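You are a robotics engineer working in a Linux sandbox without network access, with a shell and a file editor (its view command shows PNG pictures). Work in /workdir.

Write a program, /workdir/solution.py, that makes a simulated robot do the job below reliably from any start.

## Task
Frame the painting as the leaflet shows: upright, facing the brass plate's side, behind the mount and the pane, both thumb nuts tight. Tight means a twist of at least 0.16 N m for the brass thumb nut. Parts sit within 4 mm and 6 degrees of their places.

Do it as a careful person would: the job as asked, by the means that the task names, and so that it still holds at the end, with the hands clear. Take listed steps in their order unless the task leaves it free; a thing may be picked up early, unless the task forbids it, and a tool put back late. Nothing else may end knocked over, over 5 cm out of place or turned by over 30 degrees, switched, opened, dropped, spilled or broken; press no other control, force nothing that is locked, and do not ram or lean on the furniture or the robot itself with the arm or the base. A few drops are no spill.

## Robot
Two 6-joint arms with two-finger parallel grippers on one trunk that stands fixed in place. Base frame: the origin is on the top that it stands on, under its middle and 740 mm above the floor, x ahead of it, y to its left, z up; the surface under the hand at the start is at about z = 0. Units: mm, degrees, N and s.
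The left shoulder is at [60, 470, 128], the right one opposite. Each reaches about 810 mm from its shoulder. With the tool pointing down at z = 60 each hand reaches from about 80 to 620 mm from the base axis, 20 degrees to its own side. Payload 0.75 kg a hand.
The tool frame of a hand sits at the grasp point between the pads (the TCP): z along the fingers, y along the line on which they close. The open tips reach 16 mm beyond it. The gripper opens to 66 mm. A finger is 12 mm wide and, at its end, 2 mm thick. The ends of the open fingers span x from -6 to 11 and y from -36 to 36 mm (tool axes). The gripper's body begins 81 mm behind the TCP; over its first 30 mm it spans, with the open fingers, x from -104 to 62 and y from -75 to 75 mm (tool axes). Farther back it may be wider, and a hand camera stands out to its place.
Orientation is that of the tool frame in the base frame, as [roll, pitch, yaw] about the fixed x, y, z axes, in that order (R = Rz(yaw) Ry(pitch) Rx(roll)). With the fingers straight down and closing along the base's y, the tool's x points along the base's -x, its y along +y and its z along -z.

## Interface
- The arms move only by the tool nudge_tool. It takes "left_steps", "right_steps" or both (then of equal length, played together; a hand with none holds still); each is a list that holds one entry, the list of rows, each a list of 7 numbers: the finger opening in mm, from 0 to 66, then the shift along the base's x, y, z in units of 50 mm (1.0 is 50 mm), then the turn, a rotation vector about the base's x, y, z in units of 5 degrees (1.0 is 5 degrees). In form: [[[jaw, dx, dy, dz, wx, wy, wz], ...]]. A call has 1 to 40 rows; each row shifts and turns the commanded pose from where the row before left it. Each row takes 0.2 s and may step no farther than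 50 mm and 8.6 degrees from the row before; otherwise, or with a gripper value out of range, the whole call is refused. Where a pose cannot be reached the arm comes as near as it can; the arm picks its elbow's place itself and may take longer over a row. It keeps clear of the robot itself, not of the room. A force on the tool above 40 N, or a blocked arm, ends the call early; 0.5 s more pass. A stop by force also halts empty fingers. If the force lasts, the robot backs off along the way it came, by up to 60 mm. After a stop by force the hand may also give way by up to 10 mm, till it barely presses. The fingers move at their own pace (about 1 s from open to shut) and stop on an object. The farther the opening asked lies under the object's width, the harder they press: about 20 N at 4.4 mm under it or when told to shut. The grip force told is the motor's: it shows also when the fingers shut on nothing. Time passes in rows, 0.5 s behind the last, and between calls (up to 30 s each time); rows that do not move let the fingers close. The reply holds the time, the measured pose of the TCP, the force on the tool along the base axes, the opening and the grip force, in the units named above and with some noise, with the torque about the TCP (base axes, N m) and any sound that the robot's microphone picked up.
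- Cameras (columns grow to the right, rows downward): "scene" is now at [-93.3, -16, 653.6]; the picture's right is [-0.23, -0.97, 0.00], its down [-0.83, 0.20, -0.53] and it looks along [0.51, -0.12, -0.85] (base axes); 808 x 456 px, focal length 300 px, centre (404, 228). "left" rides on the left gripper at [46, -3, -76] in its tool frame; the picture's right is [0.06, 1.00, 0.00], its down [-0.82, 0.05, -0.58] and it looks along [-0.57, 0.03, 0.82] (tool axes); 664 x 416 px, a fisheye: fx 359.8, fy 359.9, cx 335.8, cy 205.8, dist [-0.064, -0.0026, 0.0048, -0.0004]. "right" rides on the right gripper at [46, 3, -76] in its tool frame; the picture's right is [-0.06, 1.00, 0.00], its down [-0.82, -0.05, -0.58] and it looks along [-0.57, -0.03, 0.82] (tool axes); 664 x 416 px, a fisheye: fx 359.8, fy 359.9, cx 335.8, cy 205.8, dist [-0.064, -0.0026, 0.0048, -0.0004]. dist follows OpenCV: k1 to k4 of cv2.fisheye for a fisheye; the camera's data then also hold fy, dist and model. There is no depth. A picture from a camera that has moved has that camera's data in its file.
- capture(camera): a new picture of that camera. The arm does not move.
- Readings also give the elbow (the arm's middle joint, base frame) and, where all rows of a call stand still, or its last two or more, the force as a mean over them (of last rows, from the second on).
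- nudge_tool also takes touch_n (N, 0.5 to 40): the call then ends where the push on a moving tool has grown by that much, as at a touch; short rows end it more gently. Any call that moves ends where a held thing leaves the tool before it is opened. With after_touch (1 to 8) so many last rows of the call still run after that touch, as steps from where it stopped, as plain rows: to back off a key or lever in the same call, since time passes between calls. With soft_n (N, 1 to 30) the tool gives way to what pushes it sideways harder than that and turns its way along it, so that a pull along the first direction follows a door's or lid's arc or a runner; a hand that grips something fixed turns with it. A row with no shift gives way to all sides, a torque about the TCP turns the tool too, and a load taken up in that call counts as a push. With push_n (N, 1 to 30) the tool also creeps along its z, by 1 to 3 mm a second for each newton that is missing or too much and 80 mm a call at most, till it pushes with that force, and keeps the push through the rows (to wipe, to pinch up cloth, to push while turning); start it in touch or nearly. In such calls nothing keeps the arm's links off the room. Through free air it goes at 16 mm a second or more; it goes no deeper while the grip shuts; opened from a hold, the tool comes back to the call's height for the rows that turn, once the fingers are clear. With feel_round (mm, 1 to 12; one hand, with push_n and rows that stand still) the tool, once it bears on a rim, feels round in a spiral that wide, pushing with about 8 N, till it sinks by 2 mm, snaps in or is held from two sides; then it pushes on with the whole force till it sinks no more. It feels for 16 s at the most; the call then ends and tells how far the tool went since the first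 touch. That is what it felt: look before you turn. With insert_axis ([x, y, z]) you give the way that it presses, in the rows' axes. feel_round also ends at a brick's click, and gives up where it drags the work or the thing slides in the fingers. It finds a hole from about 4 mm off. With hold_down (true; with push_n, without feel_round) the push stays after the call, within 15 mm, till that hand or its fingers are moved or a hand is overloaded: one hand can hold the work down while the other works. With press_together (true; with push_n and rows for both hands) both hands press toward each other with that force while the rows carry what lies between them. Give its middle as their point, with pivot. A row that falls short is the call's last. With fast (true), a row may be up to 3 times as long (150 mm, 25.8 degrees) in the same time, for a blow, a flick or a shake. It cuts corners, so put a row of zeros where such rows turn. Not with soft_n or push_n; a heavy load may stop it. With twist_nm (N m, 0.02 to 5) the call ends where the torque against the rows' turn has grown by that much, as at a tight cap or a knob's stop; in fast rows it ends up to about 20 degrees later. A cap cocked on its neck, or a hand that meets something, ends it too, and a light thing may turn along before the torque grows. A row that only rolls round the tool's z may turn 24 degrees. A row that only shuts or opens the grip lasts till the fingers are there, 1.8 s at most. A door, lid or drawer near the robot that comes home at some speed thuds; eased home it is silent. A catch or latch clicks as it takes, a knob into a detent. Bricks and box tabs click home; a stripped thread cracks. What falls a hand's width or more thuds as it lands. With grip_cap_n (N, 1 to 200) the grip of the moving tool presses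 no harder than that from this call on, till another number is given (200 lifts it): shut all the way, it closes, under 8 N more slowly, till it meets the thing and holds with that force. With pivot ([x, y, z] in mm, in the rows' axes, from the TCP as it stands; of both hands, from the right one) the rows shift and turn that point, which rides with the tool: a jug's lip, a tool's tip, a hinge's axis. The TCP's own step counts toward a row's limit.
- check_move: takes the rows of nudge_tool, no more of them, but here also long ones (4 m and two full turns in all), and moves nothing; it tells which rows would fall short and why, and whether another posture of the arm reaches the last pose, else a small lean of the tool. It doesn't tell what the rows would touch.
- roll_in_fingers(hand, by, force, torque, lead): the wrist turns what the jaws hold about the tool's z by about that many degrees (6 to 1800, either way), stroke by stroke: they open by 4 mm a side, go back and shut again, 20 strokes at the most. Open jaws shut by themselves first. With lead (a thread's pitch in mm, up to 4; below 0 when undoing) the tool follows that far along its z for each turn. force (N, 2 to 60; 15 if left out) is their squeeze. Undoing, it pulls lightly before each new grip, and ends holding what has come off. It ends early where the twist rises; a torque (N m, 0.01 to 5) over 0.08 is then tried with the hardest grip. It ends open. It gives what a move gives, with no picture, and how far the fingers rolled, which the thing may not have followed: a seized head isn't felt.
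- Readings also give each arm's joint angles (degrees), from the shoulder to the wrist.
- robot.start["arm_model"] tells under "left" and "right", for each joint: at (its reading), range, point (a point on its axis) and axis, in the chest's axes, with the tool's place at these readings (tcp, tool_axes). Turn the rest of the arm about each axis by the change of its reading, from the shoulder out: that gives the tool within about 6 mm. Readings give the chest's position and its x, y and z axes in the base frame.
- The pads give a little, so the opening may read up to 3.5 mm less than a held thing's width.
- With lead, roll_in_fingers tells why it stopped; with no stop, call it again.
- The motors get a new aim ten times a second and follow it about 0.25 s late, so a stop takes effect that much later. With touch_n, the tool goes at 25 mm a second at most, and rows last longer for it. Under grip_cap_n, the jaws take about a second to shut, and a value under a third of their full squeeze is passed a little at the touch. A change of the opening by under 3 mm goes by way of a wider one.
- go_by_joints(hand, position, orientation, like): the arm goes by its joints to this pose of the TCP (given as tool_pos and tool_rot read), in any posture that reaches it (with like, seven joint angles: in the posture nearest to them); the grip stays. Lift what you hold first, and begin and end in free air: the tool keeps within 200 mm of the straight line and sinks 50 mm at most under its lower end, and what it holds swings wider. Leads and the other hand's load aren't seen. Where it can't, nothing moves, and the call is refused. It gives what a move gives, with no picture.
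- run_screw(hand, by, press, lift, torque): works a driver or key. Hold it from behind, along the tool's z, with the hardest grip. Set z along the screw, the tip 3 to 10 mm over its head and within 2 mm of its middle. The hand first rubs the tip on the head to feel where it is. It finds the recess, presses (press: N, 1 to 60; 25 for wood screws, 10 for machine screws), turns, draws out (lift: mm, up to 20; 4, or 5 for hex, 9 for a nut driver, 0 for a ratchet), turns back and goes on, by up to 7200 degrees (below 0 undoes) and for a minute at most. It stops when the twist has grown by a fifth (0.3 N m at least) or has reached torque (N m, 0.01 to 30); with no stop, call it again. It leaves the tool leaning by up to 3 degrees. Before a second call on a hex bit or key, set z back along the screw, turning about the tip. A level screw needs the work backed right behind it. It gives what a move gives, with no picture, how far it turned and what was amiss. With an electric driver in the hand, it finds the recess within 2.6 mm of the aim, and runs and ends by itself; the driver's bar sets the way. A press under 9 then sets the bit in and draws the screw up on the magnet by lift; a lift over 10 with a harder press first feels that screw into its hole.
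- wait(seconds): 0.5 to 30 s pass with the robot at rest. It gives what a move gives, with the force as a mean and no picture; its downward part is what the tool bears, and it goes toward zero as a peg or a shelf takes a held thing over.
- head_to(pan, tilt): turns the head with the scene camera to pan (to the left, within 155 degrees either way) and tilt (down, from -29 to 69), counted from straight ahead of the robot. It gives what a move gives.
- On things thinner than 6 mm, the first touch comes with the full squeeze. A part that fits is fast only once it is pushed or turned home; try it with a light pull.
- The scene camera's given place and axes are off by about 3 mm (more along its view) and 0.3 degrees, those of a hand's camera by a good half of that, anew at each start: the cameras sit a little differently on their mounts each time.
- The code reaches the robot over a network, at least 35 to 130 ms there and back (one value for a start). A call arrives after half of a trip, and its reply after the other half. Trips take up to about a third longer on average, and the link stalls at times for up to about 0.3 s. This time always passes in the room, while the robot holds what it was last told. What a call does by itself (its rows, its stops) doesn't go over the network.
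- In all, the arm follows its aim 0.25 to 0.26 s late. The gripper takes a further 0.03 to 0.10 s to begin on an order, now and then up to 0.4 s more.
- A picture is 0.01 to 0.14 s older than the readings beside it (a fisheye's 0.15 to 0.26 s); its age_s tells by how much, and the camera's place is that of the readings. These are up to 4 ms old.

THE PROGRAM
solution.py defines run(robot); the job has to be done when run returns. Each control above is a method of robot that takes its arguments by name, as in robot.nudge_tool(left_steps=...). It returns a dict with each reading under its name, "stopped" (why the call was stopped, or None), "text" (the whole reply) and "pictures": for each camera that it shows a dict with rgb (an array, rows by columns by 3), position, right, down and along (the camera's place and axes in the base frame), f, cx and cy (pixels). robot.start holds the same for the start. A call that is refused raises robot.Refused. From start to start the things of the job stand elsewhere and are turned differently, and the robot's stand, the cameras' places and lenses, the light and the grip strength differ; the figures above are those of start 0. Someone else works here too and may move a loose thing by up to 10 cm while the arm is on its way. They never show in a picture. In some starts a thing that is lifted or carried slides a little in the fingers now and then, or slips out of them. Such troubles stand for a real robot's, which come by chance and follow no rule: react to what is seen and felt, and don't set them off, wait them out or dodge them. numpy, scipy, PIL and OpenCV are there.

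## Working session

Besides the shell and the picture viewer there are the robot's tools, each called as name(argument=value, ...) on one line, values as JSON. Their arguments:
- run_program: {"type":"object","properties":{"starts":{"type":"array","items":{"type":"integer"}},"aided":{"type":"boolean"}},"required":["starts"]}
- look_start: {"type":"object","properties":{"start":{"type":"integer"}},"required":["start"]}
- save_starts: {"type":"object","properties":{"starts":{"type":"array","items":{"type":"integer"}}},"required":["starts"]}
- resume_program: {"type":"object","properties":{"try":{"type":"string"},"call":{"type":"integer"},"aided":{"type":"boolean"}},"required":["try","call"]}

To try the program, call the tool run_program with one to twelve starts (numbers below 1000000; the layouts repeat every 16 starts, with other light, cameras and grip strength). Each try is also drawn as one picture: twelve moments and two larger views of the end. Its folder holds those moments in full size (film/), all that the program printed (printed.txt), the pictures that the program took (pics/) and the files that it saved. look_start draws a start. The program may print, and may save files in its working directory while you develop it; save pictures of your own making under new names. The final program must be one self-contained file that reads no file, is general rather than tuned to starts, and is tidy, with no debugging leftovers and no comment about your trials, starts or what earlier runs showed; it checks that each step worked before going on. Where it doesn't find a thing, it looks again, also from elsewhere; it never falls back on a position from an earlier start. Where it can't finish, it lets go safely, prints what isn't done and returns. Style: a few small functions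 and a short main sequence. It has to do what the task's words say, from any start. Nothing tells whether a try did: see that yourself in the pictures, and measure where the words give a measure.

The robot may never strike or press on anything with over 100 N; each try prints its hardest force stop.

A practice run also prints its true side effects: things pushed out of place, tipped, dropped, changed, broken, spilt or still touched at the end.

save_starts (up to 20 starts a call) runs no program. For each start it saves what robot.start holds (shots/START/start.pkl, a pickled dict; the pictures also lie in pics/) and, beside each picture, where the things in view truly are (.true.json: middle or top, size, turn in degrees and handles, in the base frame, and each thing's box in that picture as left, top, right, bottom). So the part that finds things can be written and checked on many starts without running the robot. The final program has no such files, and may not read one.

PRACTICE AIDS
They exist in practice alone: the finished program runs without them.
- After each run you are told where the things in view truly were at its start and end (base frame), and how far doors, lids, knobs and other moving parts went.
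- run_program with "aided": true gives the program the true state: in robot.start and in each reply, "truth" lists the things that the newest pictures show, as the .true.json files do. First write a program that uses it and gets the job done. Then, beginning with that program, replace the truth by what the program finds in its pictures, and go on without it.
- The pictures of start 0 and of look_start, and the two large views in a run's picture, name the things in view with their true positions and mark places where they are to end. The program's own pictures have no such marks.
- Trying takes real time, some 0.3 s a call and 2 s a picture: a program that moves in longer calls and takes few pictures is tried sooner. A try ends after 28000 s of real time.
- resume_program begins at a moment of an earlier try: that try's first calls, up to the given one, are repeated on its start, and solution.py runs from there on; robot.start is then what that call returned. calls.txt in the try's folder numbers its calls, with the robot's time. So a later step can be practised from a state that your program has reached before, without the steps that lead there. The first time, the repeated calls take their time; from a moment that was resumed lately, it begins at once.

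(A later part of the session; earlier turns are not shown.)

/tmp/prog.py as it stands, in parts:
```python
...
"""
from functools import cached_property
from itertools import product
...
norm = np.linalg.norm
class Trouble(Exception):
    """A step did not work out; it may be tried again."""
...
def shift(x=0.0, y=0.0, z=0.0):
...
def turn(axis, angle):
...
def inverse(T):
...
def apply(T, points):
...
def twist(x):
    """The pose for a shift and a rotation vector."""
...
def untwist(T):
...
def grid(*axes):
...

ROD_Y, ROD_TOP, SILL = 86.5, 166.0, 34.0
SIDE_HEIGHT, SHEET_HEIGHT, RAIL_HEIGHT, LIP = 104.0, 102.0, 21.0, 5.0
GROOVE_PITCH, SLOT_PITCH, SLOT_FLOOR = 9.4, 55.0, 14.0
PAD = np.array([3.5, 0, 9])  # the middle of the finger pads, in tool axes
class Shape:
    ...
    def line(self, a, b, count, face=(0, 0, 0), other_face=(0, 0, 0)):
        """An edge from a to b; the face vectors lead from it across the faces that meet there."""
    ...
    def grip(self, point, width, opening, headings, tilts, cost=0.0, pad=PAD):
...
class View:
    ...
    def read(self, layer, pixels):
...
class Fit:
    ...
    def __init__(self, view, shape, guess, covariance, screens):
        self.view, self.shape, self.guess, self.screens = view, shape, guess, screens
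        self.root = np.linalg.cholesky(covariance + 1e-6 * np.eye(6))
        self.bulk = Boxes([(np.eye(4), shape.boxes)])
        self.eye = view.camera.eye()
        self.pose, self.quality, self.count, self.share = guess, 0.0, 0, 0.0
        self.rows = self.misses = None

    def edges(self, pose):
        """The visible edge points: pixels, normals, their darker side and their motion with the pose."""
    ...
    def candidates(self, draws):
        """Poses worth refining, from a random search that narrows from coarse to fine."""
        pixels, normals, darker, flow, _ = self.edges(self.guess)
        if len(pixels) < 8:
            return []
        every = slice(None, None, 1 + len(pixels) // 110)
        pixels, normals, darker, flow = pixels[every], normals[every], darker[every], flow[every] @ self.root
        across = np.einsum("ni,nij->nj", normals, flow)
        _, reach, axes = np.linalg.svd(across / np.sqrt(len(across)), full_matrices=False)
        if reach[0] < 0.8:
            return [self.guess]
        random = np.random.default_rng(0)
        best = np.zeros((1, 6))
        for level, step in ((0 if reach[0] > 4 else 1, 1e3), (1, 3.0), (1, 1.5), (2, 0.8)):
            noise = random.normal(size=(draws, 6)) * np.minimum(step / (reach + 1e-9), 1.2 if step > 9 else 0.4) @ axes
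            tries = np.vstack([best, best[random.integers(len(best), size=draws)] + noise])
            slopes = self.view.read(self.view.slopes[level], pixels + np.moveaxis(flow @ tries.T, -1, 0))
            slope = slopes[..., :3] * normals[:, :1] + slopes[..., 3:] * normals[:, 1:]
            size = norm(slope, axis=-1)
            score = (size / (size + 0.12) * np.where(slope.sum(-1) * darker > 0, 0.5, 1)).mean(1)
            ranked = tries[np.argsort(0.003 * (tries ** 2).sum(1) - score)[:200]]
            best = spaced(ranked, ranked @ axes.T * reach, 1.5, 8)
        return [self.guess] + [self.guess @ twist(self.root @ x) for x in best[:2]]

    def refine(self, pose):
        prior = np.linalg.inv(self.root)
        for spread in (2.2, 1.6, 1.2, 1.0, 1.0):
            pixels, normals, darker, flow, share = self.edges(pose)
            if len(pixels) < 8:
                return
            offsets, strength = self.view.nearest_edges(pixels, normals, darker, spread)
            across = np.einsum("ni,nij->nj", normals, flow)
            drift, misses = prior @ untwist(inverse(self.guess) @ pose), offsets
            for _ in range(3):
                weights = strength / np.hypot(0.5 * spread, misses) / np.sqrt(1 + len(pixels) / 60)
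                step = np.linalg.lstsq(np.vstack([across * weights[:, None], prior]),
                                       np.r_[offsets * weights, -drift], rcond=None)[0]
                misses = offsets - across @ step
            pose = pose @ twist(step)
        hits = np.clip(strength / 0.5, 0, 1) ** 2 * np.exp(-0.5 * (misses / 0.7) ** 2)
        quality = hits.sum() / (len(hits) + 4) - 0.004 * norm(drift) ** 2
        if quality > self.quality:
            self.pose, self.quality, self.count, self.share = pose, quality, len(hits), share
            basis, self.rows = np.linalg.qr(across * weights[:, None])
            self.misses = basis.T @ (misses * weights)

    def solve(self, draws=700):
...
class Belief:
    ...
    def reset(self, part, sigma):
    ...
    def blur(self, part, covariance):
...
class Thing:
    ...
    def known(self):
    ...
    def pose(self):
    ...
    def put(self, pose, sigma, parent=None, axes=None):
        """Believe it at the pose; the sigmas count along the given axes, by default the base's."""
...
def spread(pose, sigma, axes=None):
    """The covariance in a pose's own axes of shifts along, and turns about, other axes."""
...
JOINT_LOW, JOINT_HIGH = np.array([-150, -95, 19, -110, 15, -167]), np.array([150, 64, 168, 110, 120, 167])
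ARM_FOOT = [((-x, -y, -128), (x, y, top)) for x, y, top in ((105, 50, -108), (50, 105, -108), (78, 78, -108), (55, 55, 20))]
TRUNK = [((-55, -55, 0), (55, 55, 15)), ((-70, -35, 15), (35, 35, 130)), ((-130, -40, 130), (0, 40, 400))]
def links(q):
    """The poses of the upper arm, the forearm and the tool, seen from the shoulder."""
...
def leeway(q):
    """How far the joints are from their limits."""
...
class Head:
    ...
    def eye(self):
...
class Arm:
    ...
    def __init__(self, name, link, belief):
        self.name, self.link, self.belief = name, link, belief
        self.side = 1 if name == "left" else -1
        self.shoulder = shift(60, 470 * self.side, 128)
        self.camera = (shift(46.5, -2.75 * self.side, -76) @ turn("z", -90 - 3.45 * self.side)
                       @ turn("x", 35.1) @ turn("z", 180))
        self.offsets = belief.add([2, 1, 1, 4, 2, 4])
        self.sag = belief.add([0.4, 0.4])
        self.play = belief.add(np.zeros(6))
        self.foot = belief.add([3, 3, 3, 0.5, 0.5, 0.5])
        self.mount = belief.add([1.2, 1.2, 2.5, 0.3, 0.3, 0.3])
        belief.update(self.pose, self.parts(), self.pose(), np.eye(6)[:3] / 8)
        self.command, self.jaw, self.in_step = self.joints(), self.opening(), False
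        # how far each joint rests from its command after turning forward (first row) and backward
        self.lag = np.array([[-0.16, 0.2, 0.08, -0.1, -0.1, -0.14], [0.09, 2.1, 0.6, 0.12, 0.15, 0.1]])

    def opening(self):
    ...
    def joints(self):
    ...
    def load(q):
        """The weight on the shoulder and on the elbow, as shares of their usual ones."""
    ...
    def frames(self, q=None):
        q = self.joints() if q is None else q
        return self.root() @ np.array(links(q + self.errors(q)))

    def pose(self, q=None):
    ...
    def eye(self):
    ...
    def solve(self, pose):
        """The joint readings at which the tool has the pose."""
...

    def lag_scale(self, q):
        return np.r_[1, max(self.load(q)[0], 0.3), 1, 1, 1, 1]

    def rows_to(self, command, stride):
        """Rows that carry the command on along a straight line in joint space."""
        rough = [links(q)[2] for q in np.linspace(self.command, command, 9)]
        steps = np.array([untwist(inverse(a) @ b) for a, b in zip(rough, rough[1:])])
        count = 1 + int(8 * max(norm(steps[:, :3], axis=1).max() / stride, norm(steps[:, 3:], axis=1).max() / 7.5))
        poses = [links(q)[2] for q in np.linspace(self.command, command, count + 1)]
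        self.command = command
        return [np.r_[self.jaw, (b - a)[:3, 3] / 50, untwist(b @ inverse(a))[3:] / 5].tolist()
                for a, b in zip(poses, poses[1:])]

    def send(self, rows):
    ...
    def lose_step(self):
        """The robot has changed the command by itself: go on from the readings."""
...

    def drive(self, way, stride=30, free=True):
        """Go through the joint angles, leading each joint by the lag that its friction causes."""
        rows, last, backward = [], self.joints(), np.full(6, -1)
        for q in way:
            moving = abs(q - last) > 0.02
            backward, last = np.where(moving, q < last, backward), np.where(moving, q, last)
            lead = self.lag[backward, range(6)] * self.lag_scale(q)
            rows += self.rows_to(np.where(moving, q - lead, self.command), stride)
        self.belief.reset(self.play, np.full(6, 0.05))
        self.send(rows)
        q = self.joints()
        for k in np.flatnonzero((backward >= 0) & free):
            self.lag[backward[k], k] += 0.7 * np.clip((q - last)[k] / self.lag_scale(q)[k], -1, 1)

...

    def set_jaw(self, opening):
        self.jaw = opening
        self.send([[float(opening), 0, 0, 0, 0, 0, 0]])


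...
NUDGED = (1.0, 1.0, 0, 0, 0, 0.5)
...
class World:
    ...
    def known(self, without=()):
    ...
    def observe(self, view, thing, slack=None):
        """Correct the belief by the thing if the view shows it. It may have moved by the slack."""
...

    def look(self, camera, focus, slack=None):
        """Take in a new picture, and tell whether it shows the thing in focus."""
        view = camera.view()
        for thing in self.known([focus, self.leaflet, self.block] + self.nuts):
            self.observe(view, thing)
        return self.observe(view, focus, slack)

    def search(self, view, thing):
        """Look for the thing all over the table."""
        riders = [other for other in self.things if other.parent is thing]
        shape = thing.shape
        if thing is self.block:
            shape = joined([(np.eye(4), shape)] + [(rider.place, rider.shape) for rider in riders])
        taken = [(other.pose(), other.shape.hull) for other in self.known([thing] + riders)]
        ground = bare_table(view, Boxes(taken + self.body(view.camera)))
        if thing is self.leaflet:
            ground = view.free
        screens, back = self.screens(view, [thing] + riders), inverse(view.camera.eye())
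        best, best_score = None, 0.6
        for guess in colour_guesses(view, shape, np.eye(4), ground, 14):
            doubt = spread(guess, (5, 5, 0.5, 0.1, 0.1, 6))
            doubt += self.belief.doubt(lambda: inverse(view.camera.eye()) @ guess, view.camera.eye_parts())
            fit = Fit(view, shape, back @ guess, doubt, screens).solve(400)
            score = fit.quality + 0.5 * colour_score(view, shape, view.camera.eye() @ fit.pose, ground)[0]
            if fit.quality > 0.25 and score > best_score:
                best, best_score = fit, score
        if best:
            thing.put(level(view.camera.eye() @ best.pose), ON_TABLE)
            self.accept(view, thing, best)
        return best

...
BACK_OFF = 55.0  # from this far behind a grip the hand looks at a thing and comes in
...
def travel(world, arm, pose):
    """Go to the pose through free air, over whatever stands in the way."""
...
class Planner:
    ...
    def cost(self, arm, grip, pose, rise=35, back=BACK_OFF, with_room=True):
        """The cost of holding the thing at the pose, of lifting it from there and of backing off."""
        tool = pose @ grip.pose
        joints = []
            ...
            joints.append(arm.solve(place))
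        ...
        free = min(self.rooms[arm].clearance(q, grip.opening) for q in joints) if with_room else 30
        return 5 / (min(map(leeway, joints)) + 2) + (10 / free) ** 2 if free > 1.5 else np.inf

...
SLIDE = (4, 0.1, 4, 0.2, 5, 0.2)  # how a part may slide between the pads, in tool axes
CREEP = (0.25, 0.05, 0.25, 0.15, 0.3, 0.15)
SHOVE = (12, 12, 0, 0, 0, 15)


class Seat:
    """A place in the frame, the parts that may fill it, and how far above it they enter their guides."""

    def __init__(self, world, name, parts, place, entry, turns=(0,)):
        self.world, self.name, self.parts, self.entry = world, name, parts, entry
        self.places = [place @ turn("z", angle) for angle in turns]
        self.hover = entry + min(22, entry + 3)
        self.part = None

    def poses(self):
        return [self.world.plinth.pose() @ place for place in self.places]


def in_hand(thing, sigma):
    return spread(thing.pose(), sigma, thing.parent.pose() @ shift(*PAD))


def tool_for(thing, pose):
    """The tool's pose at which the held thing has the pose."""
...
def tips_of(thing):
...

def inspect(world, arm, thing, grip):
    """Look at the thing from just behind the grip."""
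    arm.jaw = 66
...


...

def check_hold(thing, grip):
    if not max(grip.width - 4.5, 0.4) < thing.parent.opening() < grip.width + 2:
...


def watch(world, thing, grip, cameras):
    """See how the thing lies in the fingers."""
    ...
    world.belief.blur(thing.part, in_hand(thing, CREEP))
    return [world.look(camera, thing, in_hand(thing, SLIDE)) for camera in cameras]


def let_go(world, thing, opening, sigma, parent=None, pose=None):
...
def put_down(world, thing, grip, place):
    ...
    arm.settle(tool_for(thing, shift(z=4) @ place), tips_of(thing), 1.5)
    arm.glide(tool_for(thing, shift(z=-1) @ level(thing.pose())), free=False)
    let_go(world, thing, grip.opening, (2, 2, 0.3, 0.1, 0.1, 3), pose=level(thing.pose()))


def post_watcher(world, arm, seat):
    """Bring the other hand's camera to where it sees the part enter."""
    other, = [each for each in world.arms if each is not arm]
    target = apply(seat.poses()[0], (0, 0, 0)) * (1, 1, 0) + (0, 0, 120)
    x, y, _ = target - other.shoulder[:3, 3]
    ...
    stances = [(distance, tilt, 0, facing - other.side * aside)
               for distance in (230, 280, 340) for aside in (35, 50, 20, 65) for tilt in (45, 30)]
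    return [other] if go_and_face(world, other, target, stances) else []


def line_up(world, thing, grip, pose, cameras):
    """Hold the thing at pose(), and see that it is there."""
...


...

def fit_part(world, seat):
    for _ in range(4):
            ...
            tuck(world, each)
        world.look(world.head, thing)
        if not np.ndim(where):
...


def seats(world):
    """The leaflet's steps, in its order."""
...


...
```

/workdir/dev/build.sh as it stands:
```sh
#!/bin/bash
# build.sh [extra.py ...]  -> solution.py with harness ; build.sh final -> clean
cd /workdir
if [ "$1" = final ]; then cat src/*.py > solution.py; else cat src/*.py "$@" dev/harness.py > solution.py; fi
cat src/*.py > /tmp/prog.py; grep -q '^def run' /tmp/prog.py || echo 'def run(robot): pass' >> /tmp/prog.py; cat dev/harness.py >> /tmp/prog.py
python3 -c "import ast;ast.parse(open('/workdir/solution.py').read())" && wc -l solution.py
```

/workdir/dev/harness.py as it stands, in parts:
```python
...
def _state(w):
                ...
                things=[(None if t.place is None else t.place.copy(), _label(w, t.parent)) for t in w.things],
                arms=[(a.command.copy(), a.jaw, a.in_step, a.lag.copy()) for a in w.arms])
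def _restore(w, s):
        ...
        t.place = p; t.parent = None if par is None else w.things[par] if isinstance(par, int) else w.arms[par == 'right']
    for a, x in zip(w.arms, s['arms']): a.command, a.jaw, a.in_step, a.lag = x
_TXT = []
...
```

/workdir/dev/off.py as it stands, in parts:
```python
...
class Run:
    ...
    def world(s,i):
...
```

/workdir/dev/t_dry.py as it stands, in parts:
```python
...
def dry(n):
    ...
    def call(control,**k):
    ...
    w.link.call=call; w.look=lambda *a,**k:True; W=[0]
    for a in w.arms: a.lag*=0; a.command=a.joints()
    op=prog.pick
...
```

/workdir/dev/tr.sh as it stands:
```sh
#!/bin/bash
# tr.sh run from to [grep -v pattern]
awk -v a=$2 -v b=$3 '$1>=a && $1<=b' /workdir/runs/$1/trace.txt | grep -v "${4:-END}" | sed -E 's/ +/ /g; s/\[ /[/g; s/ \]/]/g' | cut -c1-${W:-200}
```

```bash
cd /workdir && python3 - <<'EOF'
import re
def sub(path, old, new, count=1):
    s=open(path).read()
    assert old in s, (path, old)
    open(path,'w').write(s.replace(old,new) if count==0 else s.replace(old,new,count))
open('dev/ed.py','w').write('''
def sub(path, old, new, every=False):
    import glob
    path = glob.glob('/workdir/src/' + path + '_*.py')[0] if len(path) == 1 else '/workdir/' + path
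    s = open(path).read()
    assert old in s, (path, old)
    assert every or s.count(old) == 1, (path, old, s.count(old))
    open(path, 'w').write(s.replace(old, new))
def block(path, start, end, new):
    """replace from start marker up to (not including) end marker"""
    import glob
    path = glob.glob('/workdir/src/' + path + '_*.py')[0] if len(path) == 1 else '/workdir/' + path
    s = open(path).read()
    assert s.count(start) == 1, (start, s.count(start))
    i = s.index(start); j = s.index(end, i + 1) if end else len(s)
    open(path, 'w').write(s[:i] + new + s[j:])
''')
EOF
cd dev && python3 - <<'EOF'
from ed import *
sub('a','ROD_Y, ROD_TOP, SILL = 86.5, 166.0, 34.0','ROD_Y, ROD_TOP, SILL, BED = 86.5, 166.0, 34.0, 36.0')
sub('b','''        self.rows = self.misses = None
''','''        self.rows = self.misses = None
        self.expected = self.edges(guess)
''')
sub('b','pixels, normals, darker, flow, _ = self.edges(self.guess)','pixels, normals, darker, flow, _ = self.expected')
sub('b','hits.sum() / (len(hits) + 4)','hits.sum() / (max(len(hits), len(self.expected[0])) + 4)')
sub('c','''        # how far each joint rests from its command after turning forward (first row) and backward
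        self.lag = np.array([[-0.16, 0.2, 0.08, -0.1, -0.1, -0.14], [0.09, 2.1, 0.6, 0.12, 0.15, 0.1]])
''','')
block('c','    def lag_scale','    def rows_to','''    def lags(self, q):
        """How far friction leaves each joint from its command after turning forward, and backward."""
        return np.array([(-0.12, 0.2, 0.1, -0.15, -0.2, -0.2),
                         (0.15, 0.4 + 1.58 * max(self.load(q)[0], 0.3), 0.7, 0.17, 0.15, 0.22)])

''')
sub('c','''        q = self.joints()
        self.command, self.in_step = q - self.lag.mean(0) * self.lag_scale(q), False
''','''        self.command, self.in_step = self.joints(), False
''')
block('c','    def drive','    def set_jaw','''    def drive(self, way, stride=30):
        """Go through the joint angles, leading each joint by its lag."""
        rows, start = [], self.joints()
        last, lag = start, start - self.command
        for q in way:
            forward, backward = self.lags(q)
            more = 0.6 * np.exp(-abs(q - start).max() / 8)
            lead = np.where(q < last, np.clip(lag, backward, backward + more), np.clip(lag, forward - more, forward))
            moving = abs(q - last) > 0.02
            last = np.where(moving, q, last)
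            rows += self.rows_to(np.where(moving, q - lead, self.command), stride)
        self.belief.reset(self.play, np.full(6, 0.05))
        self.send(rows)

    def glide(self, pose, stride=6):
        """Go to the pose along a straight line."""
        start = self.pose()
        step = untwist(inverse(start) @ pose)
        count = 1 + int(max(norm(step[:3]) / stride, norm(step[3:]) / 5))
        way = [self.solve(start @ twist(step * k / count)) for k in range(count + 1)]
        if min(map(leeway, way)) < min(-4.5, leeway(way[0])) or abs(np.diff(way, axis=0)).max() > 20:
            raise Trouble(f"the {self.name} arm does not reach")
        self.drive(way[1:], 3 * stride)

    def swung(self, q, drop):
        """The joints with the tool lowered by the shoulder alone, which hardly moves it sideways."""
        return q + (0, degrees(drop / norm(links(q)[2][:2, 3])), 0, 0, 0, 0)

    def correction(self, pose, points, upright):
        """How far points of the tool are from their places at the pose, and the joints that mend that.

        Each joint that moves adds an error of its own, so few are used. Height counts by the weight upright.
        """
        def misses(q):
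            tool = self.pose(q)
            gaps = (apply(tool, points) - apply(pose, points)) * (1, 1, upright) / np.sqrt(len(points))
            return np.r_[gaps.ravel(), 0.5 * untwist(inverse(pose) @ tool)[3:]]

        q = self.joints()
        miss = misses(q)
        slope = np.transpose([misses(q + 0.1 * unit) - miss for unit in np.eye(6)]) / 0.1
        options = []
        for used in grid(*[(0, 1)] * 6)[1:]:
            move = used * np.linalg.lstsq(np.vstack([slope * used, 0.2 * np.eye(6)]), np.r_[-miss, np.zeros(6)], rcond=None)[0]
            options.append((hypot(norm(miss + slope @ move), norm(slope * used * JITTER)), move))
        return norm(miss), q + min(options, key=lambda option: option[0])[1]

    def settle(self, pose, points, tolerance, upright=0.45):
        for _ in range(6):
            miss, q = self.correction(pose, points, upright)
            if miss < tolerance:
                return
            self.drive([q], 10)

''')
sub('c','ARM_FOOT = ','JITTER = np.array([0.06, 0.18, 0.14, 0.06, 0.06, 0.06])  # by how much each joint misses a small move\nARM_FOOT = ')
block('d','    def look(','    def search(','''    def look(self, cameras, focus, slack=None):
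        """Take in a new picture of each camera, and tell how many of them show the thing in focus."""
        count = 0
        for view in [camera.view() for camera in cameras]:
            for thing in self.known([focus, self.leaflet, self.block] + self.nuts):
                self.observe(view, thing)
            edge_on = focus in self.sheets and focus.parent is view.camera
            count += self.observe(view, focus, None if edge_on else slack) and not edge_on
        return count

''')
sub('e','''        return 5 / (min(map(leeway, joints)) + 2) + (10 / free) ** 2 if free > 1.5 else np.inf''',
'''        stretch = max(55 - joints[1][2], 0) / 25
        return 5 / (min(map(leeway, joints)) + 2) + stretch + (10 / free) ** 2 if free > 1.5 else np.inf''')
block('f','class Seat','def in_hand','''class Seat:
    """A place in the frame, the parts that may fill it, and how far above it they enter their guides."""

    def __init__(self, name, parts, place, entry, turns=(0,), outward=0.0):
        self.name, self.parts, self.place, self.entry = name, parts, place, entry
        self.turns, self.outward = turns, outward
        self.hover = entry + min(22, entry + 5)

    def poses(self):
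        return [self.place() @ turn("z", angle) for angle in self.turns]


''')
block('f','def inspect','def check_hold','''def inspect(world, arm, thing):
    """See with the hand's camera that the thing, or what it stands in, is still there."""
    base = world.block if thing.parent is world.block else thing
    if not world.look([arm], base, spread(base.pose(), SHOVE)):
        raise Trouble(f"the {thing.name} is not where it was")


def pick(world, arm, thing, grip):
    arm.jaw = 66
    travel(world, arm, thing.pose() @ grip.pose @ shift(z=-BACK_OFF))
    inspect(world, arm, thing)
    arm.jaw = grip.opening
    arm.glide(thing.pose() @ grip.pose @ shift(z=-34), 10)
    inspect(world, arm, thing)
    arm.glide(thing.pose() @ grip.pose @ shift(z=-1))
    arm.settle(thing.pose() @ grip.pose, [PAD], 0.9)
    arm.set_jaw(0)
    x, _, z, _, pitch, _ = untwist(inverse(arm.pose()) @ thing.pose() @ grip.pose)
    held = arm.pose() @ twist((x, 0, z, 0, pitch, 0)) @ inverse(grip.pose)
    thing.put(held, (0.8, 0.4, 0.8, 0.7, 1, 0.7), arm, arm.pose() @ shift(*PAD))
    check_hold(thing, grip)
    arm.glide(shift(z=35) @ arm.pose())
    watch(world, thing, grip, [arm, world.head])


''')
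sub('f','return [world.look(camera, thing, in_hand(thing, SLIDE)) for camera in cameras]','return world.look(cameras, thing, in_hand(thing, SLIDE))')
sub('f',', free=False)',')',True)
sub('f','+ (0, 0, 120)','+ (0, 0, 160)')
sub('f','for distance in (230, 280, 340)','for distance in (280, 330, 380)')
block('f','def line_up','def fit_part','''def line_up(world, thing, grip, mouth, cameras):
    """Hold the thing just above mouth(), and see that it is there."""
    arm = thing.parent

    def aim():
        return arm.pose(arm.swung(arm.solve(tool_for(thing, mouth())), -STANDOFF))

    arm.glide(aim())
    for _ in range(4):
        arm.settle(aim(), tips_of(thing), 0.6, 0.15)
        watch(world, thing, grip, cameras)
        if arm.correction(aim(), tips_of(thing), 0.15)[0] < 0.9:
            return


def insert(world, thing, grip, seat, number):
    arm = thing.parent

    def above(height):
        return shift(z=height) @ seat.poses()[number]

    def height():
        return (apply(thing.pose(), thing.shape.tips) - apply(above(0), thing.shape.tips))[:, 2].max()

    travel(world, arm, tool_for(thing, above(seat.hover)))
    cameras = post_watcher(world, arm, seat) + [arm]
    watch(world, thing, grip, cameras + [world.head])
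    for _ in range(4):
        line_up(world, thing, grip, lambda: above(seat.entry), cameras)
        arm.drive([arm.swung(arm.joints(), height() - seat.entry + 8)], 3)
        watch(world, thing, grip, cameras)
        if thing in world.nuts:
            return screw_on(world, thing, grip, seat, above, cameras)
        if height() < seat.entry - 3:
            break
        arm.drive([arm.swung(arm.joints(), -14)], 5)
        watch(world, thing, grip, cameras)
    else:
        raise Trouble(f"the {thing.name} does not enter")
    last = 11 if thing in world.sheets[1:] else 1
    for level_ in np.linspace(seat.entry - 10, last, 2 + int(seat.entry / 45))[1:]:
        arm.glide(tool_for(thing, above(level_) @ shift(seat.outward)))
        world.belief.blur(world.plinth.part, np.diag(np.square(NUDGED)) / 10)
        watch(world, thing, grip, cameras[:1])
    let_go(world, thing, 7 if thing in world.sheets else grip.opening, (0.7, 0.7, 0.3, 0.3, 0.3, 1.5), world.plinth, above(0))
    world.look(cameras, thing)


def screw_on(world, thing, grip, seat, above, cameras):
    arm = thing.parent
    thing.put(thing.pose(), (0.5, 0.5, 1, 1, 1, 1), world.plinth)
    for _ in range(10):
        reply = world.link.call("roll_in_fingers", hand=arm.name, by=720, lead=0.8, torque=0.25)
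        arm.lose_step()
        arm.jaw = arm.opening()
        world.look(cameras, thing, spread(thing.pose(), (0.1, 0.1, 4, 0.1, 0.1, 0.1)))
        if reply["stopped"]:
            break
    arm.set_jaw(grip.opening)
    arm.glide(arm.pose() @ shift(z=-27), 8)


''')
sub('f','''        inspect(world, arm, thing, grip)
''','')
sub('f','world.look(world.head, thing)','world.look([world.head], thing)')
sub('f','SHOVE = (12, 12, 0, 0, 0, 15)\n','SHOVE = (12, 12, 0, 0, 0, 15)\nSTANDOFF = 8.0  # a part is lined up this far above its guides\n')
block('f','def seats','def run','''def between_sides(world, groove):
    """The pose of a sheet that runs in the same groove of both sides, as they stand."""
    plinth = world.plinth.pose()
    places = sorted((inverse(plinth) @ side.pose() for side in world.sides), key=lambda place: place[1, 3])
    right, left = [apply(place, (-8.5, s * groove * GROOVE_PITCH, SIDE_HEIGHT)) for place, s in zip(places, (1, -1))]
    x, y, _ = left - right
    return plinth @ shift(*(left + right)[:2] / 2, BED) @ turn("z", degrees(atan2(-x, y)))


def seats(world):
    """The leaflet's steps, in its order."""
    def on_plinth(y, z, yaw=0):
        return lambda: world.plinth.pose() @ shift(0, y, z) @ turn("z", yaw)

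    ends, top = (("right", -1), ("left", 1)), BED + SIDE_HEIGHT
    roof = top - LIP + RAIL_HEIGHT
    return ([Seat(f"{name} side", world.sides, on_plinth(s * ROD_Y, BED, s * 90), ROD_TOP - BED, outward=1.2)
             for name, s in ends]
            + [Seat(sheet.name, [sheet], partial(between_sides, world, groove), SIDE_HEIGHT)
               for sheet, groove in zip(world.sheets, (1, 0, -1))]
            + [Seat("top rail", [world.rail], on_plinth(0, top - LIP), ROD_TOP - top, (0, 180))]
            + [Seat(f"{name} thumb nut", world.nuts, on_plinth(s * ROD_Y, roof), ROD_TOP - roof, range(0, 360, 60))
               for name, s in ends])


''')
sub('a','from functools import cached_property','from functools import cached_property, partial')
sub('dev/harness.py','(a.command.copy(), a.jaw, a.in_step, a.lag.copy())','(a.command.copy(), a.jaw, a.in_step)')
sub('dev/harness.py','a.command, a.jaw, a.in_step, a.lag = x','a.command, a.jaw, a.in_step = x[:3]')
sub('dev/t_dry.py','a.lag*=0;','a.lags=lambda q:np.zeros((2,6));')
EOF
cd .. && dev/build.sh && cd dev && python3 t_dry.py 0 3 6
```

```text
1516 solution.py
0 [150, 1948] [1, 1, 1, 1, 1, 1, 1, 1] 11s
3 [138, 1824] [1, 1, 1, 1, 1, 1, 1, 1] 8s
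6 [138, 1776] [1, 1, 1, 1, 1, 1, 1, 1] 9s
```

run_program(starts=[0,3,6,8], aided=true)

```text
start 0: the program ran to its end; ended at 572 s after 351 calls; force stops 0; side effects: bf rail is still touched; picture: runs/010_start0/film.png
truly, at the start (base frame, mm): grooved frame side middle [234.0, -77.0, 52.0], turned 4.0 degrees; grooved frame side middle [134.0, -86.0, 52.0], turned 125.0 degrees; wheat field painting middle [362.0, 295.0, 65.0], turned -112.0 degrees; cream window mount middle [464.0, 254.0, 65.0], turned -112.0 degrees; clear pane middle [413.0, 274.0, 65.0], turned -112.0 degrees; frame top rail middle [257.0, -374.0, 11.0], turned -5.0 degrees; brass thumb nut middle [165.0, -209.0, 11.0], turned -72.0 degrees; brass thumb nut middle [366.0, -454.0, 11.0], turned 168.0 degrees; slotted block middle [413.0, 274.0, 15.0], turned -112.0 degrees; slate plinth middle [330.0, 50.0, 83.0], turned -90.0 degrees; leaflet middle [597.0, -237.0, 133.0], turned -98.0 degrees
truly, at the end (base frame, mm): grooved frame side middle [341.0, 129.0, 88.0], turned 85.0 degrees; grooved frame side middle [331.0, -36.0, 88.0], turned -95.0 degrees; wheat field painting middle [345.0, 45.0, 87.0], turned -93.0 degrees; cream window mount middle [336.0, 47.0, 87.0], turned -93.0 degrees; clear pane middle [423.0, 26.0, 23.0], turned -3.0 degrees; frame top rail middle [322.0, 55.0, 202.0], turned -87.0 degrees; brass thumb nut middle [165.0, -209.0, 11.0], turned -72.0 degrees; brass thumb nut middle [366.0, -454.0, 11.0], turned 168.0 degrees; slate plinth middle [336.0, 46.0, 83.0], turned -93.0 degrees; slotted block middle [411.0, 275.0, 15.0], turned -112.0 degrees; leaflet middle [597.0, -237.0, 133.0], turned -98.0 degrees
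^^^^^
  File "solution.py", line 1460, in new
    r = old(*a, **k)
  File "solution.py", line 1326, in line_up
    arm.glide(aim())
    ~~~~~~~~~^^^^^^^
  File "solution.py", line 895, in glide
    raise Trouble(f"the {self.name} arm does not reach")
<run_path>.Trouble: the right arm does not reach

calls 351 cpu 51 troubles 1

start 3: the program ran to its end; ended at 743 s after 402 calls; force stops 0; side effects: none; picture: runs/010_start3/film.png
truly, at the start (base frame, mm): grooved frame side middle [203.0, -187.0, 52.0], turned 155.0 degrees; grooved frame side middle [126.0, -151.0, 52.0], turned 17.0 degrees; wheat field painting middle [167.0, 294.0, 65.0], turned -121.0 degrees; cream window mount middle [261.0, 237.0, 65.0], turned -121.0 degrees; clear pane middle [214.0, 265.0, 65.0], turned -121.0 degrees; frame top rail middle [346.0, -315.0, 11.0], turned 105.0 degrees; brass thumb nut middle [201.0, -321.0, 11.0], turned -80.0 degrees; brass thumb nut middle [191.0, -397.0, 11.0], turned 104.0 degrees; slate plinth middle [280.0, 0.0, 83.0], turned -90.0 degrees; leaflet middle [525.0, -235.0, 133.0], turned -89.0 degrees; slotted block middle [214.0, 265.0, 15.0], turned -121.0 degrees
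truly, at the end (base frame, mm): grooved frame side middle [281.0, -82.0, 88.0], turned -91.0 degrees; grooved frame side middle [280.0, 83.0, 88.0], turned 92.0 degrees; wheat field painting middle [290.0, 1.0, 87.0], turned -90.0 degrees; cream window mount middle [281.0, 1.0, 87.0], turned -90.0 degrees; clear pane middle [271.0, 1.0, 87.0], turned -90.0 degrees; frame top rail middle [280.0, 0.0, 146.0], turned -90.0 degrees; brass thumb nut middle [281.0, -86.0, 172.0], turned -39.0 degrees; brass thumb nut middle [191.0, -397.0, 11.0], turned 104.0 degrees; leaflet middle [525.0, -235.0, 133.0], turned -89.0 degrees; slotted block middle [212.0, 267.0, 15.0], turned -121.0 degrees; slate plinth middle [280.0, 0.0, 83.0], turned -90.0 degrees
ws)
    ~~~~~~~~~^^^^^^
  File "solution.py", line 860, in send
    raise Trouble(f"the {self.name} arm was stopped: {stopped}")
<run_path>.Trouble: the right arm was stopped: stopped in row 24 (right hand): the arm was blocked (arm near the robot's body); the commanded pose is now the measured one

calls 402 cpu 60 troubles 1

start 6: the program ran to its end; ended at 529 s after 303 calls; force stops 0; side effects: none; picture: runs/010_start6/film.png
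truly, at the start (base frame, mm): grooved frame side middle [167.0, 50.0, 52.0], turned -55.0 degrees; grooved frame side middle [142.0, -76.0, 52.0], turned 122.0 degrees; wheat field painting middle [340.0, 364.0, 65.0], turned -93.0 degrees; cream window mount middle [450.0, 357.0, 65.0], turned -93.0 degrees; clear pane middle [395.0, 361.0, 65.0], turned -93.0 degrees; frame top rail middle [369.0, -136.0, 11.0], turned 80.0 degrees; brass thumb nut middle [325.0, -276.0, 11.0], turned 31.0 degrees; brass thumb nut middle [215.0, -340.0, 11.0], turned -113.0 degrees; slate plinth middle [280.0, 100.0, 83.0], turned -90.0 degrees; slotted block middle [395.0, 361.0, 15.0], turned -93.0 degrees; leaflet middle [566.0, -252.0, 133.0], turned -89.0 degrees
truly, at the end (base frame, mm): grooved frame side middle [280.0, 17.0, 88.0], turned -91.0 degrees; grooved frame side middle [280.0, 183.0, 88.0], turned 92.0 degrees; wheat field painting middle [290.0, 99.0, 87.0], turned -90.0 degrees; cream window mount middle [280.0, 99.0, 87.0], turned -90.0 degrees; clear pane middle [271.0, 101.0, 87.0], turned -90.0 degrees; frame top rail middle [280.0, 100.0, 146.0], turned 90.0 degrees; brass thumb nut middle [325.0, -276.0, 11.0], turned 31.0 degrees; brass thumb nut middle [215.0, -340.0, 11.0], turned -113.0 degrees; leaflet middle [566.0, -252.0, 133.0], turned -89.0 degrees; slotted block middle [395.0, 361.0, 15.0], turned -93.0 degrees; slate plinth middle [280.0, 100.0, 83.0], turned -90.0 degrees
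 line 1264, in pick
    inspect(world, arm, thing)
    ~~~~~~~^^^^^^^^^^^^^^^^^^^
  File "solution.py", line 1460, in new
    r = old(*a, **k)
  File "solution.py", line 1258, in inspect
    raise Trouble(f"the {thing.name} is not where it was")
<run_path>.Trouble: the thumb nut is not where it was

calls 303 cpu 48 troubles 1

start 8: the program ran to its end; ended at 510 s after 325 calls; force stops 0; side effects: bf pane is still touched; picture: runs/010_start8/film.png
truly, at the start (base frame, mm): grooved frame side middle [95.0, -146.0, 52.0], turned -94.0 degrees; grooved frame side middle [226.0, -182.0, 52.0], turned -17.0 degrees; wheat field painting middle [216.0, 282.0, 65.0], turned -125.0 degrees; cream window mount middle [306.0, 218.0, 65.0], turned -125.0 degrees; clear pane middle [261.0, 250.0, 65.0], turned -125.0 degrees; frame top rail middle [326.0, -267.0, 11.0], turned 80.0 degrees; brass thumb nut middle [151.0, -272.0, 11.0], turned -101.0 degrees; brass thumb nut middle [215.0, -471.0, 11.0], turned 107.0 degrees; slotted block middle [261.0, 250.0, 15.0], turned -125.0 degrees; slate plinth middle [280.0, 0.0, 83.0], turned -90.0 degrees; leaflet middle [517.0, -256.0, 133.0], turned -84.0 degrees
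truly, at the end (base frame, mm): grooved frame side middle [280.0, -83.0, 88.0], turned -91.0 degrees; grooved frame side middle [280.0, 82.0, 88.0], turned 90.0 degrees; wheat field painting middle [290.0, 0.0, 87.0], turned -90.0 degrees; cream window mount middle [280.0, 1.0, 87.0], turned -90.0 degrees; clear pane middle [269.0, -1.0, 203.0], turned -90.0 degrees; frame top rail middle [326.0, -267.0, 11.0], turned 80.0 degrees; brass thumb nut middle [215.0, -471.0, 11.0], turned 107.0 degrees; slate plinth middle [280.0, 0.0, 83.0], turned -90.0 degrees; slotted block middle [260.0, 251.0, 15.0], turned -126.0 degrees; leaflet middle [517.0, -256.0, 133.0], turned -84.0 degrees
 fit_part
    insert(world, thing, grip, seat, where)
    ~~~~~~^^^^^^^^^^^^^^^^^^^^^^^^^^^^^^^^^
  File "solution.py", line 1460, in new
    r = old(*a, **k)
  File "solution.py", line 1357, in insert
    raise Trouble(f"the {thing.name} does not enter")
<run_path>.Trouble: the pane does not enter

calls 325 cpu 54 troubles 1
```

```bash
cd /workdir; grep -n '> insert\|> put_down\|> pick\|TROUBLE\|> screw' runs/010_start3/trace.txt | cut -d: -f2 | cut -c1-150; W=330 dev/tr.sh 010_start3 360 402 'fit\*\? \(plinth\|top rail\|side\|painting\|mount\|pane\)\|END\|capture' | head -90
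```

```text
28 > pick  right side7[199.7 -184.9 -0.0 | 0.0 0.0 152.5] grip[-4.9 0.0 94.5 | 180.0 10.0 -0.0]
38 > insert  side7[200.8 -189.1 31.5 | 0.7 0.5 155.1] grip[-4.9 0.0 94.5 | 180.0 10.0 -0.0]  0
67 > pick  right side8[129.0 -151.5 -0.4 | -0.0 0.0 20.3] grip[-10.3 0.0 91.3 | 180.0 -28.0 -0.0]
79 > insert  side8[129.5 -150.8 34.0 | -0.9 -0.4 17.4] grip[-10.3 0.0 91.3 | 180.0 -28.0 -0.0]  0
114 > pick  left painting3[165.1 295.2 13.9 | 0.2 -0.1 -31.0] grip[-0.0 -1.9 101.5 | 180.0 10.0 90.0]
124 > insert  painting3[165.2 297.6 48.0 | 0.9 -0.3 -31.0] grip[-0.0 -1.9 101.5 | 180.0 10.0 90.0]  0
162 > pick  left mount4[260.4 238.6 13.3 | 0.0 0.5 -30.9] grip[-0.0 -1.9 101.5 | 180.0 10.0 90.0]
172 > insert  mount4[259.1 240.2 47.6 | 0.0 1.2 -30.4] grip[-0.0 -1.9 101.5 | 180.0 10.0 90.0]  0
265 > pick  left pane5[212.6 267.7 14.2 | 0.1 -0.1 -30.9] grip[-0.0 -1.9 101.5 | 180.0 10.0 90.0]
277 > insert  pane5[211.3 270.8 48.2 | 0.2 -0.1 -30.3] grip[-0.0 -1.9 101.5 | 180.0 10.0 90.0]  0
331 > pick  right top rail6[348.0 -315.3 -0.6 | -0.0 0.1 14.9] grip[-0.0 -1.9 22.0 | 180.0 10.0 90.0]
342 > insert  top rail6[348.3 -315.8 33.1 | -0.0 0.0 14.7] grip[-0.0 -1.9 22.0 | 180.0 10.0 90.0]  1
365 > pick  right thumb nut9[201.3 -322.1 -0.0 | -0.0 -0.0 -46.2] grip[0.0 -0.0 19.5 | 180.0 0.0 -30.0]
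375 > insert  thumb nut9[202.5 -327.7 32.9 | 0.7 2.1 -45.8] grip[0.0 -0.0 19.5 | 180.0 0.0 -30.0]  5
392 > screw_on  thumb nut9[280.9 -83.6 158.5 | 0.6 0.8 -59.8] grip[0.0 -0.0 19.5 | 180.0 0.0 -30.0]   (left right)
401 > pick  right thumb nut10[192.2 -400.1 -0.0 | 0.0 -0.0 -60.9] grip[0.0 0.0 19.5 | 180.0 0.0 30.0]
402 TROUBLE the right arm was stopped
360 move r 8 t 599.60 [280.9 -6.8 196.1 | 179.7 9.5 -89.8] lag [0.09 2.52 0.96 0.15 -0.08 0.04] w 66.00 F [-1.3, -2.6, -6.3] 
360 < let_go None top rail6[280.7 1.1 135.9 | 0.0 0.0 -179.7] plinth0[280.8 1.1 0.9 | -0.0 -0.0 0.3]
362 = 2 top rail6[279.9 1.3 135.3 | 0.1 0.2 -179.7] mid [279.9 1.3 145.8] TRUE [280.0, 0.0, 146.0] -90.00 0
362 < insert None top rail6[279.9 1.3 135.3 | 0.1 0.2 -179.7]
363 move l 30 t 606.90 [258.1 486.3 302.7 | 179.9 0.2 -175.1] lag [-0.58 0.59 1.02 0.33 -0.26 -0.47] w 66.00 F [1.2, -1.0, -5.3] 
364 move r 31 t 613.80 [258.9 -488.9 301.5 | -180.0 -0.1 174.9] lag [-0.19 0.91 0.44 0.16 -0.43 -0.53] w 66.00 F [8.1, -0.6, 5.3] 
365 = 1 top rail6[280.1 1.0 135.2 | 0.1 0.2 -179.7] mid [280.1 1.1 145.7] TRUE [280.0, 0.0, 146.0] -90.00 0
365 < fit_part None
365 > fit_part 
365 > choose 
365 < choose (1.75 right grip[0.0 -0.0 19.5 | 180.0 0.0 -30.0] 5)
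365 > choose 
365 < choose (1.94 right grip[0.0 0.0 19.5 | 180.0 0.0 30.0] 4)
365 > pick right thumb nut9[201.3 -322.1 -0.0 | -0.0 -0.0 -46.2] grip[0.0 -0.0 19.5 | 180.0 0.0 -30.0]
366 move r 23 t 619.90 [201.0 -321.9 76.9 | -179.8 0.1 -76.1] lag [0.01 -0.3 -0.04 -0.19 0.56 0.33] w 66.00 F [1.3, -1.1, 5.1] 
366 > inspect right thumb nut9[201.3 -322.1 -0.0 | -0.0 -0.0 -46.2]
367 fit thumb nut 9 q 0.53 n 36 sh 1.00 d [1.1 0.3 -0.3 0. -0. 0.]
367 fit* thumb nut 9 q 0.55 n 36 sh 1.00 d [1.1 0.2 -0.1 0. -0. 1.8]
367 = 1 thumb nut9[202.0 -322.6 -0.2 | -0.0 -0.0 -46.1] mid [202. -322.6 10.3] TRUE [201.0, -321.0, 11.0] -80.00 0
367 < inspect None thumb nut9[202.0 -322.6 -0.2 | -0.0 -0.0 -46.1]
368 move r 5 t 621.80 [202.9 -321.9 54.1 | -179.8 0.2 -76.0] lag [0.07 -0.17 -0.1 -0.1 0.36 0.09] w 47.90 F [-0.4, 0.4, 5.7] 
368 > inspect right thumb nut9[202.0 -322.6 -0.2 | -0.0 -0.0 -46.1]
369 fit thumb nut 9 q 0.54 n 36 sh 1.00 d [0.1 0. -0.1 -0. -0. 0.8]
369 fit* thumb nut 9 q 0.51 n 36 sh 1.00 d [0.1 0. 0. -0. -0. -3.2]
369 = 1 thumb nut9[202.0 -322.6 -0.2 | -0.0 -0.0 -45.3] mid [202. -322.6 10.3] TRUE [201.0, -321.0, 11.0] -80.00 0
369 < inspect None thumb nut9[202.0 -322.6 -0.2 | -0.0 -0.0 -45.3]
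370 move r 8 t 624.40 [203.3 -321.9 21.8 | 179.9 0.1 -74.9] lag [-0.34 0.01 -0.49 0.04 0.83 -0.44] w 47.90 F [0.9, 1.3, 5.2] 
371 move r 3 t 625.60 [201.7 -322.4 18.8 | 179.5 0.2 -75.3] lag [-0.43 -0.12 -0.18 0.18 0.3 -0.77] w 47.90 F [-0.6, 1.6, 6.4] 
372 move r 3 t 627.20 [202.1 -323.6 18.2 | 179.5 -0.1 -75.4] lag [-0.48 -0.01 -0.1 -0.19 0.25 -0.46] w 22.40 F [2.8, 0.2, 12.5] 
373 move r 8 t 629.40 [202.2 -326.9 50.7 | 179.1 -0.5 -75.8] lag [-0.42 1.43 1. 0.01 -0.27 -0.5] w 22.40 F [0.3, 2.5, -9.1] 
375 fit thumb nut 9 q 0.46 n 24 sh 0.69 d [-0.2 -0. -0. 0.1 0.1 0.]
375 fit* thumb nut 9 q 0.65 n 26 sh 0.72 d [-3.1 2.1 -4.6 0.4 -0.2 0.]
375 fit thumb nut 9 q 0.20 n 16 sh 0.44 d [-0. 0.2 -0.2 -0.4 -0.7 0.]
375 fit* thumb nut 9 q 0.42 n 9 sh 0.25 d [4.6 -2.6 5.4 1.3 2.2 -0.]
375 = 2 thumb nut9[202.5 -327.7 32.9 | 0.7 2.1 -45.8] mid [202.7 -328.1 43.4] TRUE [201.0, -324.0, 43.0] -81.00 1 inhand [0.7 -0.2 17.8 | -178.2 -2.1 -30.0]
375 < pick None thumb nut9[202.5 -327.7 32.9 | 0.7 2.1 -45.8]
375 > insert thumb nut9[202.5 -327.7 32.9 | 0.7 2.1 -45.8] grip[0.0 -0.0 19.5 | 180.0 0.0 -30.0] 5
376 move r 22 t 635.20 [280.1 -87.5 198.3 | 179.3 -3.2 -89.4] lag [-0.24 -0.19 1.58 0.14 -0.14 -0.54] w 22.40 F [-6.6, -12.3, -5.5] 
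377 move l 33 t 642.40 [166.0 50.7 235.8 | -179.8 44.8 130.8] lag [-0.45 0.33 -0.32 -0.11 1.02 -0.46] w 66.00 F [0.4, 0.2, 3.5] 
380 fit thumb nut 9 q 0.51 n 20 sh 0.56 d [0. 0.2 1.1 -4.2 -6.9 0.]
380 fit* thumb nut 9 q 0.57 n 20 sh 0.56 d [-2.2 1.3 0.5 -1. -1.4 0.]
380 fit thumb nut 9 q 0.51 n 25 sh 0.69 d [-1.8 1.3 -0.8 5.4 9.6 -0.1]
380 fit* thumb nut 9 q 0.64 n 25 sh 0.69 d [-3.1 1.8 -5.3 1.5 2.4 -0.1]
380 = 2 thumb nut9[280.3 -82.7 176.1 | 0.3 1.0 -59.4] mid [280.3 -82.9 186.6] TRUE [280.0, -85.0, 191.0] -94.00 3 inhand [-4.7 -0.2 22.2 | -177.6 -3.3 -30.0]
380 > line_up thumb nut9[280.3 -82.7 176.1 | 0.3 1.0 -59.4] grip[0.0 -0.0 19.5 | 180.0 0.0 -30.0] (left right)
381 move r 3 t 644.60 [279.2 -90.8 194.7 | 179.9 -3.7 -89.9] lag [-0.12 2.25 0.61 0.09 0.05 -0.29] w 22.40 F [9.6, 13.4, 4.2] 
382 move r 3 t 645.80 [279.7 -90.2 196.8 | -179.7 -3.2 -89.6] lag [-0.11 2.26 0.62 0.18 0.38 0.1] w 22.40 F [4.7, 7.4, -0.9] 
383 move r 3 t 647.00 [281.0 -90.6 197.3 | -179.4 -3.2 -89.6] lag [-0.17 2.19 0.63 -0.07 0.51 -0.4] w 22.40 F [3.1, 4.6, -2.1] 
384 move r 3 t 648.20 [280.3 -87.8 197.2 | -179.5 -2.5 -89.8] lag [-0.09 2.18 0.64 -0.08 0.07 -0.15] w 22.40 F [4.1, 7.2, 0.1] 
385 move r 3 t 649.50 [280.9 -89.9 197.7 | -179.3 -3.0 -89.4] lag [-0.13 2.14 0.61 0.01 -0.18 -0.06] w 22.40 F [3.1, 5.3, -2.9] 
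386 move r 3 t 650.70 [279.7 -89.9 198.2 | -179.7 -3.0 -89.5] lag [-0.14 2.2 0.44 -0.04 0.17 -0.37] w 22.40 F [4.5, 8.2, 0.0] 
387 move r 3 t 651.90 [280.1 -90.0 198.5 | -179.5 -3.0 -89.9] lag [-0.13 2.1 0.53 0.12 0.19 -0.13] w 22.40 F [1.4, 3.6, -2.4] 
389 fit thumb nut 9 q 0.41 n 20 sh 0.56 d [0. 0.3 4.8 6.6 11.1 -0.1]
389 fit* thumb nut 9 q 0.47 n 28 sh 0.78 d [-0. -0. -1.8 2.2 3.8 -0.]
389 fit thumb nut 9 q 0.55 n 25 sh 0.69 d [-0.4 0.4 0.9 -1.8 -3.3 0.]
389 fit* thumb nut 9 q 0.63 n 25 sh 0.69 d [-0.3 0.2 1.8 -1.4 -2.7 -0.]
389 = 2 thumb nut9[280.5 -86.3 176.0 | 2.1 1.5 -59.9] mid [280.3 -86.7 186.5] TRUE [280.0, -89.0, 191.0] -95.00 3 inhand [-4.7 -0.2 21.8 | -176.9 -4.4 -30.0]
389 < line_up None thumb nut9[280.5 -86.3 176.0 | 2.1 1.5 -59.9]
390 move r 13 t 655.90 [280.8 -86.8 180.2 | 179.4 -4.9 -89.6] lag [0.03 0.34 0.5 0.08 -0. -0.15] w 22.40 F [-5.2, -8.5, -2.3] 
392 fit thumb nut 9 q 0.38 n 26 sh 0.72 d [-0. 0.5 1.2 1.2 2.1 -0.]
392 fit* thumb nut 9 q 0.51 n 19 sh 0.53 d [3. -1.7 4.8 -1. -1.7 0.]
392 fit thumb nut 9 q 0.59 n 25 sh 0.69 d [-2.5 1.6 -0.3 4.6 8.7 -0.1]
392 fit* thumb nut 9 q 0.65 n 25 sh 0.69 d [-3.4 2.1 -4.5 0.8 1.4 -0.1]
392 = 2 thumb nut9[280.9 -83.6 158.5 | 0.6 0.8 -59.8] mid [280.8 -83.8 169.] TRUE [281.0, -86.0, 172.0] -94.00 0 inhand [-4.4 -0.4 21.4 | -176.6 -4.7 -29.9]
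392 > screw_on thumb nut9[280.9 -83.6 158.5 | 0.6 0.8 -59.8] grip[0.0 -0.0 19.5 | 180.0 0.0 -30.0] (left right)
393 roll_in_fingers {'hand': 'right', 'by': 720, 'lead': 0.8, 'torque': 0.25} the force on the tool changed by as much as was asked; the commanded pose is now the measured one t: 715.8
395 fit thumb nut 9 q 0.50 n 36 sh 1.00 d [0.5 -1.2 3.1 0.5 0.4 -0.]
395 fit* thumb nut 9 q 0.54 n 36 sh 1.00 d [0.3 -1.2 3.4 0.5 0.3 -0.]
395 fit thumb nut 9 q 0.49 n 36 sh 1.00 d [0.3 0.2 -0.1 -0.2 0.2 -0.]
395 fit* thumb nut 9 q 0.48 n 36 sh 1.00 d [0.4 0.1 -0.3 -0.3 0.3 -0.]
395 = 2 thumb nut9[280.4 -84.8 161.4 | 1.0 1.4 -59.8] mid [280.4 -85.1 171.9] TRUE [281.0, -86.0, 172.0] -39.00 0
396 move r 3 t 718.00 [281.8 -83.3 234.3 | 179.7 4.9 87.7] lag [0.05 -0.05 -0.42 -0.25 0.31 0.01] w 47.90 F [-6.8, -9.8, -7.2] 
397 move r 6 t 719.80 [282.0 -82.1 269.8 | 179.1 4.1 87.5] lag [-0.13 -0.5 -0.29 0.06 0.19 0.31] w 47.90 F [-8.3, -15.8, -9.5] 
397 < screw_on None thumb nut9[280.4 -84.8 161.4 | 1.0 1.4 -59.8]
397 < insert None thumb nut9[280.4 -84.8 161.4 | 1.0 1.4 -59.8]
398 move l 33 t 727.00 [256.0 485.8 304.5 | 179.8 -0.1 -175.2] lag [-0.66 0.54 0.71 0.38 0.3 -0.42] w 66.00 F [1.3, -1.0, -5.3] 
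399 go_by_joints {'hand': 'right', 'position': [279.92754049616593, -85.8742126655373, 265.9365782187647], 'orientation': [-175.5058987249843, 2.408385539368021, 92.42895414356984]} None 
400 move r 27 t 733.90 [259.5 -487.2 303.4 | 179.9 0.0 175.1] lag [0.09 1.04 -0.01 -0.01 0.18 0.11] w 47.90 F [7.9, 0.5, 7.2] 
401 fit thumb nut 9 q 0.61 n 36 sh 1.00 d [0.2 -0.1 0. -0. -0. -0.]
401 = 1 thumb nut9[280.5 -84.9 161.4 | 1.0 1.4 -59.9] mid [280.5 -85.2 171.9] TRUE [281.0, -86.0, 172.0] -39.00 0
401 < fit_part None
401 > fit_part 
401 > choose 
401 < choose (6.35 right grip[0.0 0.0 19.5 | 180.0 0.0 30.0] [130.0 20.0 0.0 | 0.0 0.0 -120.0])
401 > pick right thumb nut10[192.2 -400.1 -0.0 | 0.0 -0.0 -60.9] grip[0.0 0.0 19.5 | 180.0 0.0 30.0]
402 move r 29 t 742.90 [207.4 -404.6 97.2 | -179.9 -0.2 -47.0] lag [-3.87 1.06 -4.77 0.01 4.74 12.68] w 66.00 F [-6.9, -1.6, -3.8] stopped in row 24 (right hand): the arm was blocked (arm near the robot's body); the commanded pose is now the measured one right hand out of reach, approached as far as the arm can: row 24 (row 24: 
402 TROUBLE the right arm was stopped: stopped in row 24 (right hand): the arm was blocked (arm near the robot's body); the commanded pose is now the measured one
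402 Traceback (most recent call last):
```

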